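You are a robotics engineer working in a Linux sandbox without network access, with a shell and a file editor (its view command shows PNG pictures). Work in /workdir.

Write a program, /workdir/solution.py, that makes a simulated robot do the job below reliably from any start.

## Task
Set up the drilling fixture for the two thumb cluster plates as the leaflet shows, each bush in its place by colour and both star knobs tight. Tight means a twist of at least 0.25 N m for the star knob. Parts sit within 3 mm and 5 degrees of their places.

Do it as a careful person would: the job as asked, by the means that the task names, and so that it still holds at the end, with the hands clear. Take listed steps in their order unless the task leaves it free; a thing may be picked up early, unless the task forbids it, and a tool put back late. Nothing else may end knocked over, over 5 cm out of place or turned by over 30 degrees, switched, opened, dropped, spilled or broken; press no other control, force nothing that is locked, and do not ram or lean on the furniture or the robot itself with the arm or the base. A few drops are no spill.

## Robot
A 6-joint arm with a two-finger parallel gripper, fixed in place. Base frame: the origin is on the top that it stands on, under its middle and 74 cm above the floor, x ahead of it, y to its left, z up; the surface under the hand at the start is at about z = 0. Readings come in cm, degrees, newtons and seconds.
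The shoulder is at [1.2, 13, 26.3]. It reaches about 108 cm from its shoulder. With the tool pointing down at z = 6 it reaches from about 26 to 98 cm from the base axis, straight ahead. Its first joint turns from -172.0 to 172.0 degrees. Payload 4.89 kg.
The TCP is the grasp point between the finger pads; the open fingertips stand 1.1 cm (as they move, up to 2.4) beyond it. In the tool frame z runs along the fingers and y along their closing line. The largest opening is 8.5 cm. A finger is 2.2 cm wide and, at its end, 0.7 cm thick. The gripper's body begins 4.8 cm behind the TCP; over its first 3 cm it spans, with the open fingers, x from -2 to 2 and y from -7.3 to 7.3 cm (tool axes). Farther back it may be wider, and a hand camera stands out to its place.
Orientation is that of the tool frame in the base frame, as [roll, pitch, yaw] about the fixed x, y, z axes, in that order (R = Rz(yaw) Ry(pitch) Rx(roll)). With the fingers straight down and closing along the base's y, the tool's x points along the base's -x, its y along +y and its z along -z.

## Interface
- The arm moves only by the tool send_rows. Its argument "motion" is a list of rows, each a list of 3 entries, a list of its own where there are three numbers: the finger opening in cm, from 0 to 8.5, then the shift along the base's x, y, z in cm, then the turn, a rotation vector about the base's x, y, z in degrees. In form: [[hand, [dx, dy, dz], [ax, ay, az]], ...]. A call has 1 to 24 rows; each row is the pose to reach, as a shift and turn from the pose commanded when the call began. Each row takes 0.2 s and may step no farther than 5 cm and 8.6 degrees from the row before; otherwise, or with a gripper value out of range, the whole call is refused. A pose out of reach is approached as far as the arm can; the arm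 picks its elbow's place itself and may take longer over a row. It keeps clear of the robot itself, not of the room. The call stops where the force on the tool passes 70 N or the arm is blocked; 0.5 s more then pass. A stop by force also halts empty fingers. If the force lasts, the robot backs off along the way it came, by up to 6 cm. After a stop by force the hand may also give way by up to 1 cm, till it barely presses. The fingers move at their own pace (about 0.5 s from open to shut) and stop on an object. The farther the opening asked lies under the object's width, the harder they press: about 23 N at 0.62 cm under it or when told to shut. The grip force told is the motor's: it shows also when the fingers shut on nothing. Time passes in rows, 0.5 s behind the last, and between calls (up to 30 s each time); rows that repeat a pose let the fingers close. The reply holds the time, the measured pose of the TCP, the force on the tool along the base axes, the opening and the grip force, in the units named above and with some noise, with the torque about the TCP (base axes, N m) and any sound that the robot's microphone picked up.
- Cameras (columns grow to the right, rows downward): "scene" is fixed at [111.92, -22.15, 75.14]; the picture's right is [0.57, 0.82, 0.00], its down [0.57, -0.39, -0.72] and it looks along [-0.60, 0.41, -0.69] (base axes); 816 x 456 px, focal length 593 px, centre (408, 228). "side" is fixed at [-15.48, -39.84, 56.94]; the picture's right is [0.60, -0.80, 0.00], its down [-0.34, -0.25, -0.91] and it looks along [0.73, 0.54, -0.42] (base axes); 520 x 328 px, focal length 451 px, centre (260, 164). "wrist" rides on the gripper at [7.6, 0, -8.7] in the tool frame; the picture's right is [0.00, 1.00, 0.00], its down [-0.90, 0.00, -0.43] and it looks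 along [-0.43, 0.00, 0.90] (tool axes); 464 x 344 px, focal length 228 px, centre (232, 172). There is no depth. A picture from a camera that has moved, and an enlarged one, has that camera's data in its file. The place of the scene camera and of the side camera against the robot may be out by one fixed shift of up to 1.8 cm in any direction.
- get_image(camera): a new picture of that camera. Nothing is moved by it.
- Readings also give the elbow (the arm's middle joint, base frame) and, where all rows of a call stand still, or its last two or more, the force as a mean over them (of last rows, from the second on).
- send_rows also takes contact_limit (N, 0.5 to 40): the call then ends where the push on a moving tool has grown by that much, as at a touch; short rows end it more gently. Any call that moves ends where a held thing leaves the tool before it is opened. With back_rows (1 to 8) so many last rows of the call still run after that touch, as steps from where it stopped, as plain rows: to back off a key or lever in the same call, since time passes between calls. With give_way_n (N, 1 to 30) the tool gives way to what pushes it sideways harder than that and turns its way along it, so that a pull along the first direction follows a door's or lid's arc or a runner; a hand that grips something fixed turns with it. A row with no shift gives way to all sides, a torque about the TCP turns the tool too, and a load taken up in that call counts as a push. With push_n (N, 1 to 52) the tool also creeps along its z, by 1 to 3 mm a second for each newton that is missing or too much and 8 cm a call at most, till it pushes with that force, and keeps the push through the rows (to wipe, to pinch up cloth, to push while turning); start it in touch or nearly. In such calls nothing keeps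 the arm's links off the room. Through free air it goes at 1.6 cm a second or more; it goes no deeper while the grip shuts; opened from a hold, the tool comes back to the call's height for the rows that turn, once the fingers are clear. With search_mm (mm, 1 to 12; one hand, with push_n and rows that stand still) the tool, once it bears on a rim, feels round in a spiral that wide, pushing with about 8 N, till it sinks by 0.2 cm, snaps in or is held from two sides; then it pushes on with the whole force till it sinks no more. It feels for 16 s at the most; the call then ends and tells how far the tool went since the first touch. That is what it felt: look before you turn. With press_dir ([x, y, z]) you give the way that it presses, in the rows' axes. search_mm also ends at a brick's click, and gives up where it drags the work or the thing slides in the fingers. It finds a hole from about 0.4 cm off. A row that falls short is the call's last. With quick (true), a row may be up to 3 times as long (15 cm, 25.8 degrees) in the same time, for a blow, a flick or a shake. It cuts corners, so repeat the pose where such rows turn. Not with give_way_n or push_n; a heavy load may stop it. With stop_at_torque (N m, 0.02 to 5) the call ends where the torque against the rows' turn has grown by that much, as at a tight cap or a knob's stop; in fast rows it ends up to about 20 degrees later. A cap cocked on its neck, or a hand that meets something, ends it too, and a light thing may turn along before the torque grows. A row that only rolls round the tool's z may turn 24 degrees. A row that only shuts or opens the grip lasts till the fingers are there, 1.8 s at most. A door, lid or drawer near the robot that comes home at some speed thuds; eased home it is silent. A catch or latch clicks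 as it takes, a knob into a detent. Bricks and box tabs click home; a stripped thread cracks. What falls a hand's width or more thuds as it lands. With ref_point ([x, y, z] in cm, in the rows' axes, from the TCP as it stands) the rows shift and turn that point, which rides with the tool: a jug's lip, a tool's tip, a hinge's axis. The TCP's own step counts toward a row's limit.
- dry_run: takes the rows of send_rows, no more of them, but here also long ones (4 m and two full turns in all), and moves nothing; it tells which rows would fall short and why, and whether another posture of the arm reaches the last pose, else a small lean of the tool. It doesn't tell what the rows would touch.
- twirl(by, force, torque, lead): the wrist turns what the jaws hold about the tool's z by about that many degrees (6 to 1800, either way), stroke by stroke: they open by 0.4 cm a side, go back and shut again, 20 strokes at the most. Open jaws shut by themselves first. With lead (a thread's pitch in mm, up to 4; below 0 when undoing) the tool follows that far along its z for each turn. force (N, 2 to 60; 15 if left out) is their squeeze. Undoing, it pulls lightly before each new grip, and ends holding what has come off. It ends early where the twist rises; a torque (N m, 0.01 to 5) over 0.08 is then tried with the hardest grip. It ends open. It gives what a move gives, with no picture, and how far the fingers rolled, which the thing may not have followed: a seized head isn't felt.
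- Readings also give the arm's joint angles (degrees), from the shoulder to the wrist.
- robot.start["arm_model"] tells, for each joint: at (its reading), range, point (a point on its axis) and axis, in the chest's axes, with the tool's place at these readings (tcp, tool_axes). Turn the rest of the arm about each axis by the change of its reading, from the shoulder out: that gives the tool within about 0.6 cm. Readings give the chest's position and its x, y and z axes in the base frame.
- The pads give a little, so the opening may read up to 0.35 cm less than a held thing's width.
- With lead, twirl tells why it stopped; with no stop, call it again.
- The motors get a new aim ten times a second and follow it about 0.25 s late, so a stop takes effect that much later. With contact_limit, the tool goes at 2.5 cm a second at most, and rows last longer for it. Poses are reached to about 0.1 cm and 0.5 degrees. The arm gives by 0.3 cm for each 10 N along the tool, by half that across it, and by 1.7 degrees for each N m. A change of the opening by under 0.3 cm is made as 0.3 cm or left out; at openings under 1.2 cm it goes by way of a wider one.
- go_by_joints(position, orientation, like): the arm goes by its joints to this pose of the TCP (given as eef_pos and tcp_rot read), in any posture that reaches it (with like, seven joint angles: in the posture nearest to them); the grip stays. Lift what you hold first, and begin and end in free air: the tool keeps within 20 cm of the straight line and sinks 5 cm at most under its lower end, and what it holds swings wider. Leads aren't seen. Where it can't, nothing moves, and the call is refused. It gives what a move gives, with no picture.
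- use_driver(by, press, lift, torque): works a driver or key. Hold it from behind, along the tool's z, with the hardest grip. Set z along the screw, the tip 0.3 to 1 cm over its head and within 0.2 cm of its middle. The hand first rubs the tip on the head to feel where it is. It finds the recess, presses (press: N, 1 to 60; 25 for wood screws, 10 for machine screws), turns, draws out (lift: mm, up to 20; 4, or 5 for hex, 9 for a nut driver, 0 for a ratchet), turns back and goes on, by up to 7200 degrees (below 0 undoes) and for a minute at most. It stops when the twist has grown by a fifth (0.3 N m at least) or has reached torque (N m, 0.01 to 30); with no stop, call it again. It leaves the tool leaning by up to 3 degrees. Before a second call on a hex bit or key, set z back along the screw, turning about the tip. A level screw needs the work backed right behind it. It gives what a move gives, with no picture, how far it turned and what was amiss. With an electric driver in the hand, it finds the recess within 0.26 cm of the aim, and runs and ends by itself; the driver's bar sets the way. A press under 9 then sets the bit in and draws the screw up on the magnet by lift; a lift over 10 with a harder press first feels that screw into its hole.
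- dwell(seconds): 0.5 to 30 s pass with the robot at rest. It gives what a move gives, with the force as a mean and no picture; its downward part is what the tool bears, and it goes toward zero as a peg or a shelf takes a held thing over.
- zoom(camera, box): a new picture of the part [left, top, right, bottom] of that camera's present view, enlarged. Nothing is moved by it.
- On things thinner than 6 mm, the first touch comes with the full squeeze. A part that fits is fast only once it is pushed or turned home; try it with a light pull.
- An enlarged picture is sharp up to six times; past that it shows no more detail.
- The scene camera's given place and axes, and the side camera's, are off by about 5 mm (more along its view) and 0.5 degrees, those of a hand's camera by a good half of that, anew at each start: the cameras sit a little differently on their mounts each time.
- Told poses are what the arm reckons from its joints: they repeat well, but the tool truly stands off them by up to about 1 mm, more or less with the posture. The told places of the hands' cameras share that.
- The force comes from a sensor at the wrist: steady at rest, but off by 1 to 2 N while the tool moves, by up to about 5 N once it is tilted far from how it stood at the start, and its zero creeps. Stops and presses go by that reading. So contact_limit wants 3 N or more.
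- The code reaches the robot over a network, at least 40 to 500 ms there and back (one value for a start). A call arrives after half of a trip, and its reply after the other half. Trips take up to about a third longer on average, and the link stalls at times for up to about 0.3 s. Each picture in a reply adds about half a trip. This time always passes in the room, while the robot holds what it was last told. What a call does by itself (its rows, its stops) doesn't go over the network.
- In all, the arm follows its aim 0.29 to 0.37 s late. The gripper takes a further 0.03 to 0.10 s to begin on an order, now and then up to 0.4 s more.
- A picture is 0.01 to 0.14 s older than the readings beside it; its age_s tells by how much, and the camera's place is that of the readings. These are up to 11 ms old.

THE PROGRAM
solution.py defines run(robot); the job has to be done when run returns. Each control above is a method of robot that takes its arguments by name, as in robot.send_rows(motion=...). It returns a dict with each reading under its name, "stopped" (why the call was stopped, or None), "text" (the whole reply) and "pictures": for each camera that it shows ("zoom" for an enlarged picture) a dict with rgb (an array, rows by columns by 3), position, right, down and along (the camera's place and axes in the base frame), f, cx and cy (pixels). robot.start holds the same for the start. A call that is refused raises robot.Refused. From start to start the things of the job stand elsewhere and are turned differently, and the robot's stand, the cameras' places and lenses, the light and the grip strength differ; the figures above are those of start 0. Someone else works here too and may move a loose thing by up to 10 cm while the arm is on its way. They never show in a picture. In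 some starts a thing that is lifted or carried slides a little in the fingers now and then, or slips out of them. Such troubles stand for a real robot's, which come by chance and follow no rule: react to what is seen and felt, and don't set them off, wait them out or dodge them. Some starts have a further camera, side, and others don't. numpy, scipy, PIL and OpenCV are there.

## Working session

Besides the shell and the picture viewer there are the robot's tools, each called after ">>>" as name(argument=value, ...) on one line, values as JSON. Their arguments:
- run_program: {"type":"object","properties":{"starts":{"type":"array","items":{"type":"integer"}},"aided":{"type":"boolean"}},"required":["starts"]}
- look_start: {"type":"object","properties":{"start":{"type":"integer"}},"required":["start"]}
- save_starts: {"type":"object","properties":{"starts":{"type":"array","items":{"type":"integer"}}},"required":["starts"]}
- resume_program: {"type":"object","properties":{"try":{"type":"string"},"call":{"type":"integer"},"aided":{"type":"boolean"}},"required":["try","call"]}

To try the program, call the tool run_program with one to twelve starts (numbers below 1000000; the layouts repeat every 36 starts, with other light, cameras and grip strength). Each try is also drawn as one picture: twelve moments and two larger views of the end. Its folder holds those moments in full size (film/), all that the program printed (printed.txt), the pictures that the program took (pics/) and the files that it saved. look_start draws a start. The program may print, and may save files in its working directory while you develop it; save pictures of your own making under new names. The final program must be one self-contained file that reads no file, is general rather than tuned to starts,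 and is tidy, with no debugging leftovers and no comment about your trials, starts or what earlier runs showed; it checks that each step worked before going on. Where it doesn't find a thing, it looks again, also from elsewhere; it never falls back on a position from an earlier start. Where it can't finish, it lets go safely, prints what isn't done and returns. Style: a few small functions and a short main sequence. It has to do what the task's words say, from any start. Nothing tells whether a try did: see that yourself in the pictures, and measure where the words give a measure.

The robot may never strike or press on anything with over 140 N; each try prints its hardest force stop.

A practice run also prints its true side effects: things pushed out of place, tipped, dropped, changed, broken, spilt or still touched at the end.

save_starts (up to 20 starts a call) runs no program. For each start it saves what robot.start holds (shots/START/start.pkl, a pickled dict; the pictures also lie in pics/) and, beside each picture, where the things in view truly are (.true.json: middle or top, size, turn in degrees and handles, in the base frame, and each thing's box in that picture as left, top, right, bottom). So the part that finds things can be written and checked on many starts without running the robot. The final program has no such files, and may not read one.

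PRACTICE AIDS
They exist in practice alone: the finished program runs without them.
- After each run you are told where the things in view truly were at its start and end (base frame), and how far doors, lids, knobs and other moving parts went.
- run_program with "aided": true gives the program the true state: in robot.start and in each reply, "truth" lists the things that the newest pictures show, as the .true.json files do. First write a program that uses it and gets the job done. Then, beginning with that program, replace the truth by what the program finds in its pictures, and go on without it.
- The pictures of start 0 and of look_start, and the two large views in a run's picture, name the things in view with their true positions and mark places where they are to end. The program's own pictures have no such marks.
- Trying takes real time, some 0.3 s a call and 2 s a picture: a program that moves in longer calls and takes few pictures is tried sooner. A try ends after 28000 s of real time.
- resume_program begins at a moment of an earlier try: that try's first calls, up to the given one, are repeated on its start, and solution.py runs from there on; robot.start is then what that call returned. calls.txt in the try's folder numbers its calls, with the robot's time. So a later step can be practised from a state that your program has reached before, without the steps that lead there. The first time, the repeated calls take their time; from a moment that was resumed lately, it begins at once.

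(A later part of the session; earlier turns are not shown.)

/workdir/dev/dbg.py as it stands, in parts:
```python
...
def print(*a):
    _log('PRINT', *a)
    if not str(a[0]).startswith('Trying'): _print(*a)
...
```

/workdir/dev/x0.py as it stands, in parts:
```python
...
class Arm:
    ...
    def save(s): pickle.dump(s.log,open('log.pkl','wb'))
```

```bash
cd /workdir; for s in 51 52 54 36; do echo == $s; ls -la runs/022_start$s | head -12; tail -3 runs/022_start$s/calls.txt 2>/dev/null | cut -c1-200; tail -5 runs/022_start$s/printed.txt 2>/dev/null; done; free -m; df -h . | tail -1; du -sh runs
```

```text
== 51
total 1456
drwxr-xr-x  4 agent agent    4096 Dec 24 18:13 .
drwxr-xr-x 66 agent agent    4096 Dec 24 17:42 ..
-rw-r--r--  1 agent agent    7918 Jan  1  1970 calls.txt
drwxr-xr-x  2 agent agent    4096 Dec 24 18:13 film
-rw-r--r--  1 agent agent 1382063 Jan  1  1970 film.png
drwxr-xr-x  2 agent agent    4096 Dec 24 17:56 pics
-rw-r--r--  1 agent agent       0 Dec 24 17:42 printed.txt
-rw-r--r--  1 agent agent   78650 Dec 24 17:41 solution.py
390 641.1 s send_rows
391 645.4 s send_rows
392 645.9 s zoom
== 52
total 136
drwxr-xr-x  4 agent agent  4096 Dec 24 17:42 .
drwxr-xr-x 66 agent agent  4096 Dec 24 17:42 ..
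drwxr-xr-x  2 agent agent 32768 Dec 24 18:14 .link
drwxr-xr-x  2 agent agent 12288 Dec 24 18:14 pics
-rw-r--r--  1 agent agent     0 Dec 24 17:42 printed.txt
-rw-r--r--  1 agent agent 78650 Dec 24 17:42 solution.py
== 54
total 136
drwxr-xr-x  4 agent agent  4096 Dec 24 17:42 .
drwxr-xr-x 66 agent agent  4096 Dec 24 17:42 ..
drwxr-xr-x  2 agent agent 32768 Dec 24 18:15 .link
drwxr-xr-x  2 agent agent 12288 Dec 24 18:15 pics
-rw-r--r--  1 agent agent     0 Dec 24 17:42 printed.txt
-rw-r--r--  1 agent agent 78650 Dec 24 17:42 solution.py
== 36
total 112
drwxr-xr-x  4 agent agent  4096 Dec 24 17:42 .
drwxr-xr-x 66 agent agent  4096 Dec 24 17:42 ..
drwxr-xr-x  2 agent agent 20480 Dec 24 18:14 .link
drwxr-xr-x  2 agent agent  4096 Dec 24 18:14 pics
-rw-r--r--  1 agent agent     0 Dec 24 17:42 printed.txt
-rw-r--r--  1 agent agent 78650 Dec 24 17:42 solution.py
               total        used        free      shared  buff/cache   available
Mem:            3984         374        3517          13         319        3610
Swap:              0           0           0
/dev/vda        252G  3.2G   78G   4% /
1.8G	runs
```

```bash
cd /workdir; grep -n "Trying\|HUNT" runs/022_*/log.txt | cut -c10-240
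```

```text
start38/log.txt:62: 224.3 c169  PRINT Trying again: the drill template is no longer where it was.
start42/log.txt:61: 227.5 c169  PRINT Trying again: the drill template is no longer where it was.
start42/log.txt:102: 377.8 c285  PRINT Trying again: the black bush is no longer where it was.
start42/log.txt:155: 647.2 c455    HUNT star knob at [-8.  0.  2.] cpu 4 None truth [([85.8, 52.0, 1.3], 0), ([93.1, 49.4, 1.3], 0)]
start42/log.txt:156: 668.2 c467    HUNT star knob at [8. 0. 2.] cpu 6 None truth [([85.8, 52.0, 1.3], 0), ([93.1, 49.4, 1.3], 0)]
start42/log.txt:157: 722.0 c479    HUNT star knob at [26.  0.  2.] cpu 5 None truth [([85.8, 52.0, 1.3], 0), ([93.1, 49.4, 1.3], 0)]
start42/log.txt:165: 811.7 c529    HUNT star knob at [  9.55 -15.85   2.  ] cpu 4 ('mid', array([69.73, 12.76,  1.22]), 'fx', array([  9.66, -15.74,   1.22]), 'tilt 0 share 0.93') truth [([85.8, 52.0, 1.3], 0), ([69.7, 12.8, 1.3], 
start42/log.txt:184:1082.3 c584    HUNT star knob at [  7.21 -15.86   2.  ] cpu 4 ('mid', array([67.33, 12.69,  1.27]), 'fx', array([  7.26, -15.81,   1.27]), 'tilt 0 share 0.93') truth [([67.3, 12.7, 1.3], 0), ([50.2, 28.5, 7.0], 
start43/log.txt:34: 153.9 c98   PRINT Trying again: the backing board is no longer where it was.
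start43/log.txt:58: 253.4 c162  PRINT Trying again: the fingers met something beside the thumb cluster plate.
start43/log.txt:59: 275.0 c177    HUNT thumb cluster plate at [-28.18  -4.36   2.  ] cpu 4 ('mid', array([26.79, 19.12,  1.46]), 'fx', array([-28.17,  -4.38,   1.46]), 'tilt 0 share 0.97') truth [([26.9, 19.1, 1.6], 0), ([54.9, 23.
start43/log.txt:64: 289.8 c184  PRINT Trying again: the fingers met something beside the thumb cluster plate.
start43/log.txt:65: 311.6 c199    HUNT thumb cluster plate at [-28.14  -4.38   2.  ] cpu 4 ('mid', array([26.78, 19.12,  1.45]), 'fx', array([-28.17,  -4.38,   1.45]), 'tilt 0 share 0.98') truth [([26.9, 19.1, 1.6], 0), ([54.9, 23.
start43/log.txt:69: 327.8 c206  PRINT Trying again: the fingers met something beside the thumb cluster plate.
start43/log.txt:70: 349.5 c221    HUNT thumb cluster plate at [-28.15  -4.38   2.  ] cpu 4 ('mid', array([26.78, 19.11,  1.46]), 'fx', array([-28.17,  -4.39,   1.46]), 'tilt 0 share 0.95') truth [([26.9, 19.1, 1.6], 0), ([54.9, 23.
start43/log.txt:182:1075.4 c525    HUNT star knob at [ -4.54 -15.86   2.  ] cpu 4 ('mid', array([50.49,  7.71,  1.21]), 'fx', array([ -4.48, -15.83,   1.21]), 'tilt 0 share 0.95') truth [([45.2, 23.5, 7.0], 0), ([50.5, 7.7, 1.3], 0
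start44/log.txt:66: 274.8 c194    HUNT drill template at [  3.87 -20.18   2.  ] cpu 3 ('mid', array([ 40.35, -42.96,   0.49]), 'fx', array([  3.83, -20.26,   0.49]), 'tilt 0 share 0.91') truth [([40.4, -42.9, 0.5], 0)]
start45/log.txt:53: 179.3 c160    HUNT thumb cluster plate at [-29.85  -0.76   2.  ] cpu 4 ('mid', array([29.97,  8.81,  1.47]), 'fx', array([-30.12,  -1.13,   1.47]), 'tilt 0 share 0.95') truth [([29.9, 8.8, 1.6], 0), ([52.0, -11.
start45/log.txt:132: 480.4 c430    HUNT clamp washer at [-8.  0.  2.] cpu 1 ('mid', array([45.9 , -0.6 ,  2.08]), 'fx', array([-12.21,   3.51,   2.08]), 'tilt 0 share 0.38') truth [([72.6, -30.6, 2.2], 0), ([75.4, -33.4, 2.2], 0)]
start45/log.txt:135: 489.6 c435  PRINT Trying again: the clamp washer is no longer where it was.
start45/log.txt:136: 505.0 c450    HUNT clamp washer at [-12.21   3.51   2.  ] cpu 1 None truth [([72.6, -30.6, 2.2], 0), ([75.4, -33.4, 2.2], 0)]
start45/log.txt:140: 558.1 c499    HUNT clamp washer at [-8.  0.  2.] cpu 1 ('mid', array([45.89, -0.61,  2.06]), 'fx', array([-12.22,   3.5 ,   2.06]), 'tilt 0 share 0.36') truth [([72.6, -30.6, 2.2], 0), ([75.4, -33.4, 2.2], 0)]
start45/log.txt:143: 574.5 c504  PRINT Trying again: the clamp washer is no longer where it was.
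start45/log.txt:144: 593.4 c519    HUNT clamp washer at [-12.22   3.5    2.  ] cpu 1 None truth [([72.6, -30.6, 2.2], 0), ([75.4, -33.4, 2.2], 0)]
start45/log.txt:147: 678.9 c563    HUNT clamp washer at [-8.  0.  2.] cpu 1 None truth [([72.6, -30.6, 2.2], 0), ([75.4, -33.4, 2.2], 0)]
start45/log.txt:148: 693.6 c575    HUNT clamp washer at [8. 0. 2.] cpu 1 None truth [([72.6, -30.6, 2.2], 0), ([75.4, -33.4, 2.2], 0)]
start45/log.txt:149: 708.7 c586    HUNT clamp washer at [26.  0.  2.] cpu 1 ('mid', array([ 72.66, -30.69,   2.21]), 'fx', array([27.99,  1.21,  2.21]), 'tilt 0 share 0.96') truth [([72.6, -30.6, 2.2], 0), ([75.4, -33.4, 2.2], 0)]
start45/log.txt:160: 787.0 c650    HUNT clamp washer at [-8.  0.  2.] cpu 1 ('mid', array([45.89, -0.6 ,  2.06]), 'fx', array([-12.22,   3.5 ,   2.06]), 'tilt 0 share 0.37') truth [([45.0, -4.8, 5.5], 0), ([75.4, -33.4, 2.2], 0)]
start45/log.txt:163: 796.9 c655  PRINT Trying again: the clamp washer is no longer where it was.
start45/log.txt:164: 815.1 c670    HUNT clamp washer at [-12.22   3.5    2.  ] cpu 1 ('mid', array([45.82, -0.16,  1.24]), 'fx', array([-12.59,   3.76,   1.24]), 'tilt 0 share 0.30') truth [([45.0, -4.8, 5.5], 0), ([75.4, -33.4, 2.
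start45/log.txt:173: 898.6 c720    HUNT clamp washer at [-8.  0.  2.] cpu 1 None truth [([45.0, -4.8, 5.5], 0), ([75.4, -33.4, 2.2], 0)]
start45/log.txt:174: 914.2 c733    HUNT clamp washer at [8. 0. 2.] cpu 1 None truth [([45.0, -4.8, 5.5], 0), ([75.4, -33.4, 2.2], 0)]
start45/log.txt:175: 929.2 c744    HUNT clamp washer at [26.  0.  2.] cpu 0 ('mid', array([ 75.49, -33.53,   2.23]), 'fx', array([32.  ,  1.21,  2.23]), 'tilt 0 share 0.94') truth [([45.0, -4.8, 5.5], 0), ([75.4, -33.4, 2.2], 0)]
start46/log.txt:75: 282.4 c200  PRINT Trying again: a move was stopped (stopped in row 3: the held thing left the tool; the commanded pose is now the measured one).
start46/log.txt:76: 301.8 c215    HUNT gold bush at [ 22.11 -12.76   2.  ] cpu 4 ('mid', array([72.04, 15.78,  0.91]), 'fx', array([ 22.03, -12.77,   0.91]), 'tilt 0 share 0.92') truth [([72.0, 15.7, 1.0], 0), ([77.0, 14.1, 1.0], 0
start46/log.txt:97: 384.4 c269  PRINT Trying again: the black bush is no longer where it was.
start50/log.txt:63: 203.7 c169  PRINT Trying again: the drill template is no longer where it was.
start50/log.txt:108: 363.9 c303    HUNT black bush at [ 14.85 -16.81   2.  ] cpu 4 ('mid', array([69.87,  1.83,  0.76]), 'fx', array([ 14.92, -16.76,   0.76]), 'tilt 63 share 0.79') truth [([51.4, 17.2, 4.4], 0), ([53.6, 19.8, 4.4]
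start55/log.txt:62: 217.4 c169  PRINT Trying again: the drill template is no longer where it was.
start55/log.txt:159: 629.3 c429    HUNT star knob at [  8.9 -15.8   2. ] cpu 4 ('mid', array([68.89,  2.6 ,  1.2 ]), 'fx', array([  8.98, -15.85,   1.2 ]), 'tilt 0 share 0.96') truth [([69.0, 2.6, 1.3], 0), ([92.8, 40.1, 1.3], 0)]
start55/log.txt:178: 881.6 c484    HUNT star knob at [  8.85 -15.8    2.  ] cpu 3 ('mid', array([68.89,  2.62,  1.16]), 'fx', array([  8.98, -15.83,   1.16]), 'tilt 0 share 0.96') truth [([50.2, 18.5, 7.0], 0), ([69.0, 2.7, 1.3], 0
```

```bash
cd /workdir; dmesg 2>/dev/null | tail -8 | cut -c1-200; sed -n 57,66p runs/022_start38/log.txt | cut -c1-230; echo; sed -n 98,106p runs/022_start42/log.txt | cut -c1-230; echo; sed -n 30,38p runs/022_start43/log.txt | cut -c1-230;  sed -n 52,76p runs/022_start43/log.txt | cut -c1-270; grep -n "70\b.*N\|force" runs/022_start43/log.txt | grep -v twirl | cut -c1-300 | head
```

```text
 214.1 c159      fit is_seen_at thumb cluster plate share 0.90 d [ 0.   -0.05  0.  ] rot [0.   0.   0.07]
 214.1 c159  DONE thumb cluster plate
 218.8 c164    near [('drill template', [11.6, 11.4, 0.0], 1.0), ('clamp strap', [26.9, 8.8, 0.0], 0.91), ('gold bush', [21.6, -1.9, 0.6], 0.83), ('clamp washer', [25.6, 2.5, 2.0], 0.89), ('clamp washer', [29.6, 2.6, 2.0], 0.84)]
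 218.8 c165    plan drill template [11.57 11.39  0.  ] tilt 0 to [0.  0.  3.3] 0 cpu 0.4 dry 0 slant 0/0 tool [0.   0.   2.19] take 0.0/6.80 leave 0.0/6.80
 224.3 c169      fit take_hold drill template share 0.05 d [ 0.38 -0.69  0.  ] rot [0.   0.   1.43]
 224.3 c169  PRINT Trying again: the drill template is no longer where it was.
 231.4 c176    near [('drill template', [3.5, 14.7, 0.0], 1.0), ('clamp strap', [26.9, 8.8, 0.0], 0.73), ('gold bush', [21.6, -1.9, 0.6], 0.79), ('clamp washer', [25.6, 2.6, 2.0], 0.86)]
 231.4 c177    plan drill template [ 3.45 14.73  0.  ] tilt 0 to [0.  0.  3.3] 0 cpu 0.5 dry 0 slant 0/0 tool [0.   0.   2.19] take 2.2/6.20 leave 0.0/6.80
 237.7 c181      fit take_hold drill template share 0.85 d [-0.01  0.05  0.  ] rot [0.   0.   0.03]
 241.1 c183      lower missing 0.01 w 6.24

 366.0 c275  DONE black bush
 370.8 c280    near [('clamp strap', [3.4, -24.8, -0.0], 0.98), ('clamp strap', [1.8, -10.9, -0.0], 0.95), ('black bush', [18.7, -25.9, -0.0], 0.85)]
 370.8 c281    plan black bush [ 18.66 -25.91  -0.  ] tilt 0 to [ 0.8 -1.3  3.4] 0 cpu 2.0 dry 0 slant 0/0 tool [0.   0.   3.48] take 0.0/3.15 leave 1.0/3.15
 377.8 c285      fit take_hold black bush share 0.00 d [0.13 0.31 0.  ] rot [0. 0. 0.]
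 377.8 c285  PRINT Trying again: the black bush is no longer where it was.
 385.1 c292    near [('black bush', [22.4, -18.1, -0.0], 0.76)]
 385.1 c293    plan black bush [ 22.43 -18.1   -0.  ] tilt 0 to [ 0.8 -1.3  3.4] 0 cpu 2.0 dry 0 slant 0/0 tool [-0.    0.    3.48] take 0.0/3.15 leave 1.0/3.15
 392.3 c297      fit take_hold black bush share 0.94 d [-0.08 -0.02  0.  ] rot [ 0.  0. -0.]
 396.2 c299      lower missing 0.03 w 3.12

 141.1 c88   DONE locating pin
 146.9 c93     near [('backing board', [-9.7, 11.6, 0.0], 0.99)]
 146.9 c94     plan backing board [-9.68 11.6   0.  ] tilt 0 to [0.  0.  1.8] 0 cpu 0.5 dry 0 slant 0/0 tool [0.   0.   2.19] take 0.0/6.80 leave 0.0/6.80
 153.9 c98       fit take_hold backing board share 0.02 d [-0.04 -0.82  0.  ] rot [0.   0.   9.04]
 153.9 c98   PRINT Trying again: the backing board is no longer where it was.
 163.2 c105    near [('backing board', [-13.0, 13.9, 0.0], 1.0)]
 163.2 c106    plan backing board [-12.98  13.85   0.  ] tilt 0 to [0.  0.  1.8] 0 cpu 0.2 dry 0 slant 0/0 tool [0.   0.   2.19] take 0.0/6.80 leave 0.0/6.80
 169.8 c110      fit take_hold backing board share 0.99 d [-0.03  0.02  0.  ] rot [0.   0.   0.03]
 174.1 c112      lower missing -0.05 w 6.80
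 236.1 c150  DONE thumb cluster plate
 242.3 c155    near [('thumb cluster plate', [-28.2, -4.4, 1.4], 0.98)]
 242.3 c156    plan thumb cluster plate [-28.16  -4.38   1.4 ] tilt 0 to [0. 0. 3.] 0 cpu 0.2 dry 0 slant 0/0 tool [0.  0.  1.7] take 0.1/6.80 leave 1.1/6.80
 249.5 c160      fit take_hold thumb cluster plate share 0.99 d [-0.02  0.02  0.  ] rot [0.   0.   0.07]
 253.4 c162      send_rows {'contact_limit': 6} |  [-28.12  -4.38   3.43] [0.2 0.4 0.6] w 6.84 []
 253.4 c162      lower missing 0.33 w 6.84
 253.4 c162  PRINT Trying again: the fingers met something beside the thumb cluster plate.
 275.0 c177    HUNT thumb cluster plate at [-28.18  -4.36   2.  ] cpu 4 ('mid', array([26.79, 19.12,  1.46]), 'fx', array([-28.17,  -4.38,   1.46]), 'tilt 0 share 0.97') truth [([26.9, 19.1, 1.6], 0), ([54.9, 23.5, 2.9], 0)]
 275.0 c178    plan thumb cluster plate [-28.17  -4.38   1.31] tilt 0 to [0. 0. 3.] 0 cpu 0.2 dry 0 slant 0/0 tool [-0.   0.   1.7] take 0.1/6.80 leave 1.1/6.80
 285.9 c182      fit take_hold thumb cluster plate share 0.97 d [ 0.03 -0.01  0.  ] rot [0.   0.   0.04]
 289.8 c184      send_rows {'contact_limit': 6} |  [-28.17  -4.35   3.38] [0.2 0.7 0.5] w 6.84 []
 289.8 c184      lower missing 0.37 w 6.84
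 289.8 c184  PRINT Trying again: the fingers met something beside the thumb cluster plate.
 311.6 c199    HUNT thumb cluster plate at [-28.14  -4.38   2.  ] cpu 4 ('mid', array([26.78, 19.12,  1.45]), 'fx', array([-28.17,  -4.38,   1.45]), 'tilt 0 share 0.98') truth [([26.9, 19.1, 1.6], 0), ([54.9, 23.5, 2.9], 0)]
 311.6 c200    plan thumb cluster plate [-28.17  -4.38   1.3 ] tilt 0 to [0. 0. 3.] 0 cpu 0.2 dry 0 slant 0/0 tool [0.  0.  1.7] take 0.1/6.80 leave 1.1/6.80
 323.0 c204      fit take_hold thumb cluster plate share 0.93 d [0.02 0.   0.  ] rot [0.   0.   0.01]
 327.8 c206      lower missing 0.27 w 6.84
 327.8 c206  PRINT Trying again: the fingers met something beside the thumb cluster plate.
 349.5 c221    HUNT thumb cluster plate at [-28.15  -4.38   2.  ] cpu 4 ('mid', array([26.78, 19.11,  1.46]), 'fx', array([-28.17,  -4.39,   1.46]), 'tilt 0 share 0.95') truth [([26.9, 19.1, 1.6], 0), ([54.9, 23.5, 2.9], 0)]
 349.5 c223    plan thumb cluster plate [-28.17  -4.39   1.31] tilt 0 to [0. 0. 3.] 0 cpu 0.3 dry 1 slant 0/0 tool [1.  0.  1.7] take 0.1/6.80 leave 1.1/6.80
 361.5 c227      fit take_hold thumb cluster plate share 0.96 d [-0.01  0.03 -0.  ] rot [0.   0.   0.03]
 365.6 c229      lower missing 0.01 w 6.84
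 378.3 c237      fit look_in_hand thumb cluster plate share 0.91 d [ 0.07 -0.01 -0.  ] rot [-0.    0.    0.04]
 378.3 c237      fit look_in_hand thumb cluster plate share 0.96 d [ 0.06 -0.01  0.03] rot [ 0.03 -0.24  0.05]
 385.0 c240      lower missing -0.06 w 5.60
103: 499.3 c314      send_rows {'contact_limit': 8} | stopped in row 7: the force on the tool changed by as much as was asked; the commanded pose now lies on the row's line, as far along as the tool got [3.01 1.24 7.01] [0.  0.5 0.3] w 2.0 []
141: 669.6 c412      send_rows {'contact_limit': 8} | stopped in row 12: the force on the tool changed by as much as was asked; the commanded pose now lies on the row's line, as far along as the tool got [ 9.87 -0.    6.96] [-0.9 -0.1  0.5] w 2.2 []
169: 837.7 c486      send_rows {'contact_limit': 5} | stopped in row 6: the force on the tool changed by as much as was asked; the commanded pose now lies on the row's line, as far along as the tool got [-9.91 -0.05  9.9 ] [-0.5  0.3  0.5] w 3.8 []
180:1051.6 c510      send_rows {'contact_limit': 4} | stopped in row 8: the force on the tool changed by as much as was asked; the commanded pose now lies on the row's line, as far along as the tool got [ -4.66 -15.84   3.45] [-0.8  0.   0.5] w 3.8 []
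188:1111.2 c541      send_rows {'contact_limit': 5} | stopped in row 7: the force on the tool changed by as much as was asked; the commanded pose now lies on the row's line, as far along as the tool got [ 9.76 -0.04  9.87] [-0.2  0.2  1.1] w 3.8 []
```

```bash
cd /workdir; sed -n 125,150p runs/022_start45/log.txt | cut -c1-330; echo; sed -n 145,166p runs/022_start42/log.txt | cut -c1-260
```

```text
 431.1 c380      fit look_in_hand clamp strap share 0.92 d [ 0.    0.01 -0.  ] rot [ 0.   -0.   -0.03]
 431.1 c380      fit look_in_hand clamp strap share 0.93 d [ 0.03 -0.03 -0.06] rot [-0.49 -0.02 -0.08]
 436.4 c383      lower missing 0.15 w 2.21
 439.5 c386      fit is_seen_at clamp strap share 0.75 d [ 0.04 -0.04  0.  ] rot [ 0.   0.  -0.4]
 439.5 c386  DONE clamp strap
 451.1 c402  stock 3 [('star knob', [37.9, 2.3, -0.0]), ('star knob', [35.7, 17.8, -0.0]), ('gold bush', [28.1, 1.2, 0.6])] easel [ 2.5  18.83  0.  ]
 465.5 c418  stock 4 [('star knob', [38.0, 2.3, 0.0]), ('star knob', [35.7, 17.7, 0.0]), ('gold bush', [-16.5, 21.1, 1.0]), ('locating pin', [28.1, 1.2, 0.6])] easel [ 2.5  18.83  0.  ]
 480.4 c430    HUNT clamp washer at [-8.  0.  2.] cpu 1 ('mid', array([45.9 , -0.6 ,  2.08]), 'fx', array([-12.21,   3.51,   2.08]), 'tilt 0 share 0.38') truth [([72.6, -30.6, 2.2], 0), ([75.4, -33.4, 2.2], 0)]
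 480.4 c431    plan clamp washer [-12.21   3.51   1.88] tilt 0 to [-9.8  0.   5.3] 0 cpu 5.4 dry 0 slant 0/0 tool [ 0.   -0.    2.42] take 1.4/3.45 leave 1.1/3.45
 489.6 c435      fit take_hold clamp washer share 0.22 d [-0.04 -0.02  0.  ] rot [0. 0. 0.]
 489.6 c435  PRINT Trying again: the clamp washer is no longer where it was.
 505.0 c450    HUNT clamp washer at [-12.21   3.51   2.  ] cpu 1 None truth [([72.6, -30.6, 2.2], 0), ([75.4, -33.4, 2.2], 0)]
 516.8 c466  stock 4 [('star knob', [37.9, 2.3, 0.0]), ('star knob', [35.7, 17.7, -0.0]), ('gold bush', [27.9, 1.2, 0.6]), ('clamp washer', [32.0, 1.2, 2.0])] easel [ 2.5  18.83  0.  ]
 521.0 c471    near [('star knob', [37.9, 2.3, -0.0], 0.81), ('star knob', [35.7, 17.8, -0.0], 0.92), ('gold bush', [28.1, 1.1, 0.6], 0.49), ('gold bush', [32.0, 1.1, 0.6], 0.54)]
 539.9 c487  stock 3 [('star knob', [38.0, 2.3, -0.0]), ('star knob', [35.7, 17.8, -0.0]), ('locating pin', [28.1, 1.2, 0.6])] easel [ 2.5  18.83  0.  ]
 558.1 c499    HUNT clamp washer at [-8.  0.  2.] cpu 1 ('mid', array([45.89, -0.61,  2.06]), 'fx', array([-12.22,   3.5 ,   2.06]), 'tilt 0 share 0.36') truth [([72.6, -30.6, 2.2], 0), ([75.4, -33.4, 2.2], 0)]
 558.1 c500    plan clamp washer [-12.22   3.5    1.86] tilt 0 to [-9.8  0.   5.3] 0 cpu 5.4 dry 0 slant 0/0 tool [-0.    0.    2.42] take 1.4/3.45 leave 1.1/3.45
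 574.5 c504      fit take_hold clamp washer share 0.23 d [ 0.01  0.03 -0.  ] rot [0. 0. 0.]
 574.5 c504  PRINT Trying again: the clamp washer is no longer where it was.
 593.4 c519    HUNT clamp washer at [-12.22   3.5    2.  ] cpu 1 None truth [([72.6, -30.6, 2.2], 0), ([75.4, -33.4, 2.2], 0)]
 638.6 c535  stock 3 [('star knob', [37.9, 2.3, -0.0]), ('star knob', [35.7, 17.7, 0.0]), ('gold bush', [28.0, 1.3, 0.6])] easel [ 2.5  18.83  0.  ]
 660.4 c551  stock 3 [('star knob', [38.0, 2.3, 0.0]), ('star knob', [35.7, 17.7, -0.0]), ('locating pin', [28.0, 1.1, 0.6])] easel [ 2.5  18.83  0.  ]
 678.9 c563    HUNT clamp washer at [-8.  0.  2.] cpu 1 None truth [([72.6, -30.6, 2.2], 0), ([75.4, -33.4, 2.2], 0)]
 693.6 c575    HUNT clamp washer at [8. 0. 2.] cpu 1 None truth [([72.6, -30.6, 2.2], 0), ([75.4, -33.4, 2.2], 0)]
 708.7 c586    HUNT clamp washer at [26.  0.  2.] cpu 1 ('mid', array([ 72.66, -30.69,   2.21]), 'fx', array([27.99,  1.21,  2.21]), 'tilt 0 share 0.96') truth [([72.6, -30.6, 2.2], 0), ([75.4, -33.4, 2.2], 0)]
 708.7 c587    plan clamp washer [27.99  1.21  2.01] tilt 0 to [-9.8  0.   5.3] 0 cpu 0.7 dry 0 slant 0/0 tool [0.   0.   2.18] take 0.0/3.45 leave 1.1/3.45

 531.2 c397      lower missing 0.01 w 3.44
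 539.8 c404      fit look_in_hand clamp washer share 0.95 d [-0.    0.01  0.  ] rot [0. 0. 0.]
 539.8 c404      fit look_in_hand clamp washer share 0.94 d [-0.18 -0.03  0.26] rot [ 0.61  2.83 -0.  ]
 544.5 c407      send_rows {'contact_limit': 8} | stopped in row 6: the force on the tool changed by as much as was asked; the commanded pose now lies on the row's line, as far along as the tool got [9.81 0.05 8.82] [-0.5  0.6 -1.1] w 2.2 []
 544.5 c407      lower missing 1.05 w 2.20
 551.3 c408      send_rows {'push_n': 10, 'search_mm': 4, 'press_dir': [0, 0, -1]} | stopped in row 3: it sank and bears again, or is held from two sides; the commanded pose is now the measured one [ 9.65 -0.08  7.73] [2.  1.6 1.2] w 2.2 []
 584.5 c411      fit is_seen_at clamp washer share 0.78 d [-0.05 -0.05  0.  ] rot [ 0.    0.   -0.01]
 584.5 c411  DONE clamp washer
 603.0 c427  stock 0 [] easel [-4.17 19.17  0.  ]
 626.0 c443  stock 0 [] easel [-4.17 19.17  0.  ]
 647.2 c455    HUNT star knob at [-8.  0.  2.] cpu 4 None truth [([85.8, 52.0, 1.3], 0), ([93.1, 49.4, 1.3], 0)]
 668.2 c467    HUNT star knob at [8. 0. 2.] cpu 6 None truth [([85.8, 52.0, 1.3], 0), ([93.1, 49.4, 1.3], 0)]
 722.0 c479    HUNT star knob at [26.  0.  2.] cpu 5 None truth [([85.8, 52.0, 1.3], 0), ([93.1, 49.4, 1.3], 0)]
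 746.3 c495  stock 1 [('star knob', [33.0, 20.3, 0.0])] easel [-4.17 19.17  0.  ]
 758.8 c500    near [('star knob', [25.8, 23.5, -0.0], 0.9), ('star knob', [33.1, 20.9, -0.0], 0.89)]
 758.8 c500    plan star knob [33.11 20.91 -0.  ] tilt 0 to [-9.8  0.   5.7] 0 cpu 0.8 dry 0 None
 758.8 c501    plan star knob [33.11 20.91 -0.  ] tilt 0 to [  9.5  -15.83  -0.  ] 0 cpu 0.6 dry 0 slant 24/24 tool [0.53 0.31 3.28] take 1.4/5.20 leave 0.8/5.20
 770.6 c505      fit take_hold star knob share 0.97 d [0.01 0.06 0.  ] rot [0.   0.   0.32]
 775.4 c507      lower missing -0.04 w 5.24
 792.9 c515      lower missing 0.09 w 3.92
 811.7 c529    HUNT star knob at [  9.55 -15.85   2.  ] cpu 4 ('mid', array([69.73, 12.76,  1.22]), 'fx', array([  9.66, -15.74,   1.22]), 'tilt 0 share 0.93') truth [([85.8, 52.0, 1.3], 0), ([69.7, 12.8, 1.3], 0)]
 811.7 c530    plan star knob [  9.66 -15.74  -0.08] tilt 0 to [-9.8  0.   5.7] 0 cpu 0.1 dry 0 slant 0/0 tool [ 0.   -0.    3.41] take 0.0/5.20 leave 0.0/5.20
```

```bash
cd /workdir; grep -n "twirl" runs/022_start43/log.txt | cut -c1-330; grep -c . runs/022_start43/calls.txt; grep -n "stopped in" runs/022_start43/log.txt | grep -v "changed by as much" | cut -c1-300; ls runs/022_start42/pics | head -20; sed -n 1,6p runs/022_start42/log.txt | cut -c1-700
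```

```text
171: 906.3 c487      twirl {'by': 1800, 'force': 20, 'torque': 0.4, 'lead': 1.25} | fingers rolled: 1050.0 strokes: 7 [-9.78 -0.04  9.48] [-0.6 -0.1  0.2] w 5.68 []
172: 971.8 c488      twirl {'by': 1800, 'force': 20, 'torque': 0.4, 'lead': 1.25} | fingers rolled: 900.0 strokes: 6 [-9.78 -0.04  9.14] [-0.4 -0.2 -0.2] w 5.64 []
173:1009.4 c489      twirl {'by': 1800, 'force': 20, 'torque': 0.4, 'lead': 1.25} | fingers rolled: 250.0 strokes: 4 stopped: the twist at the wrist rose to the torque asked for [-9.7   0.01  9.11] [-0.7 -0.1  0.1] w 5.6 []
190:1181.4 c542      twirl {'by': 1800, 'force': 20, 'torque': 0.4, 'lead': 1.25} | fingers rolled: 1060.0 strokes: 7 [ 9.85 -0.04  9.49] [-0.5 -0.4  0. ] w 5.68 []
191:1229.8 c543      twirl {'by': 1800, 'force': 20, 'torque': 0.4, 'lead': 1.25} | stops so far: 1, the hardest at 70 N stopped: the force on the tool passed its limit at 70 N (the readings are from after the stop); the commanded pose is now the measured one fingers rolled: 540.0 strokes: 4 [ 9.84 -0.06  9.37] [-0.6 -0.6 -0.2] 
192:1281.4 c544      twirl {'by': 1800, 'force': 20, 'torque': 0.4, 'lead': 1.25} | stops so far: 1, the hardest at 70 N fingers rolled: 585.0 strokes: 6 stopped: the twist at the wrist rose to the torque asked for [ 9.83 -0.03  9.24] [-0.7 -0.5 -0.3] w 5.68 []
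547
000_scene.json
000_scene.png
000_side.json
000_side.png
000_wrist.json
000_wrist.png
006_zoom.json
006_zoom.png
007_zoom.json
007_zoom.png
011_zoom.json
011_zoom.png
012_zoom.json
012_zoom.png
016_zoom.json
016_zoom.png
017_zoom.json
017_zoom.png
021_zoom.json
021_zoom.png
   5.3 c6        fit find_fixture fixture base share 0.89 d [-0.12 -0.07  0.52] rot [ 0.    0.   -0.26]
  17.1 c19   stock 14 [('drill template', [13.3, 13.1, 0.0]), ('backing board', [-13.9, 12.1, -0.0]), ('thumb cluster plate', [-30.5, -10.5, 1.4]), ('thumb cluster plate', [-31.1, -1.2, 1.4]), ('clamp strap', [3.6, -24.8, 0.0]), ('clamp strap', [2.0, -10.7, 0.0]), ('gold bush', [31.1, -12.7, 0.0]), ('gold bush', [10.5, -9.0, 0.0]), ('black bush', [23.2, -18.0, 0.0]), ('black bush', [21.7, 6.6, 0.0]), ('clamp washer', [32.9, 1.5, 2.0]), ('clamp washer', [28.9, 1.5, 2.0]), ('locating pin', [20.8, 1.4, 0.6]), ('locating pin', [24.8, 1.5, 0.6])] easel [-4.17 19.5   0.  ]
  29.5 c24       fit calibrate fixture base share 0.91 d [ 0.04 -0.27  0.5 ] rot [0.   0.   0.04]
  29.5 c24       fit calibrate fixture base share 0.91 d [ 0. -0.  0.] rot [0. 0. 0.]
  34.9 c29       fit calibrate fixture base share 0.97 d [0.33 0.23 0.51] rot [0.   0.   0.02]
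  34.9 c29       fit calibrate fixture base share 0.97 d [ 0. -0.  0.] rot [0. 0. 0.]
```

```bash
cd /workdir; cat montage.py | head -20; python3 -c "
from PIL import Image
ims=[Image.open(f'runs/022_start42/pics/{n}_zoom.png') for n in ('016','017','021','022')]
print([i.size for i in ims])
w,h=ims[0].size
m=Image.new('RGB',(2*w,2*h))
for k,i in enumerate(ims): m.paste(i,((k%2)*w,(k//2)*h))
m.save('/tmp/m.png')"
```

```text
import sys,pickle,numpy as np
from PIL import Image, ImageDraw
def montage(ims,cols,path,labels=None):
    w=max(i.shape[1] for i in ims); h=max(i.shape[0] for i in ims)
    rows=(len(ims)+cols-1)//cols
    M=Image.new('RGB',(w*cols,h*rows))
    for k,i in enumerate(ims):
        im=Image.fromarray(np.ascontiguousarray(i)).convert('RGB')
        if labels: ImageDraw.Draw(im).text((3,3),str(labels[k]),fill=(255,255,0))
        M.paste(im,((k%cols)*w,(k//cols)*h))
    M.save(path)
if __name__=='__main__':
    for j in range(0,20,6):
        S=[s for s in range(j,min(j+6,20))]
        montage([pickle.load(open(f'shots/{s}/start.pkl','rb'))['pictures']['scene']['rgb'] for s in S],2,f'/tmp/m{j}.png',S)
[(464, 344), (464, 344), (464, 344), (464, 344)]
```

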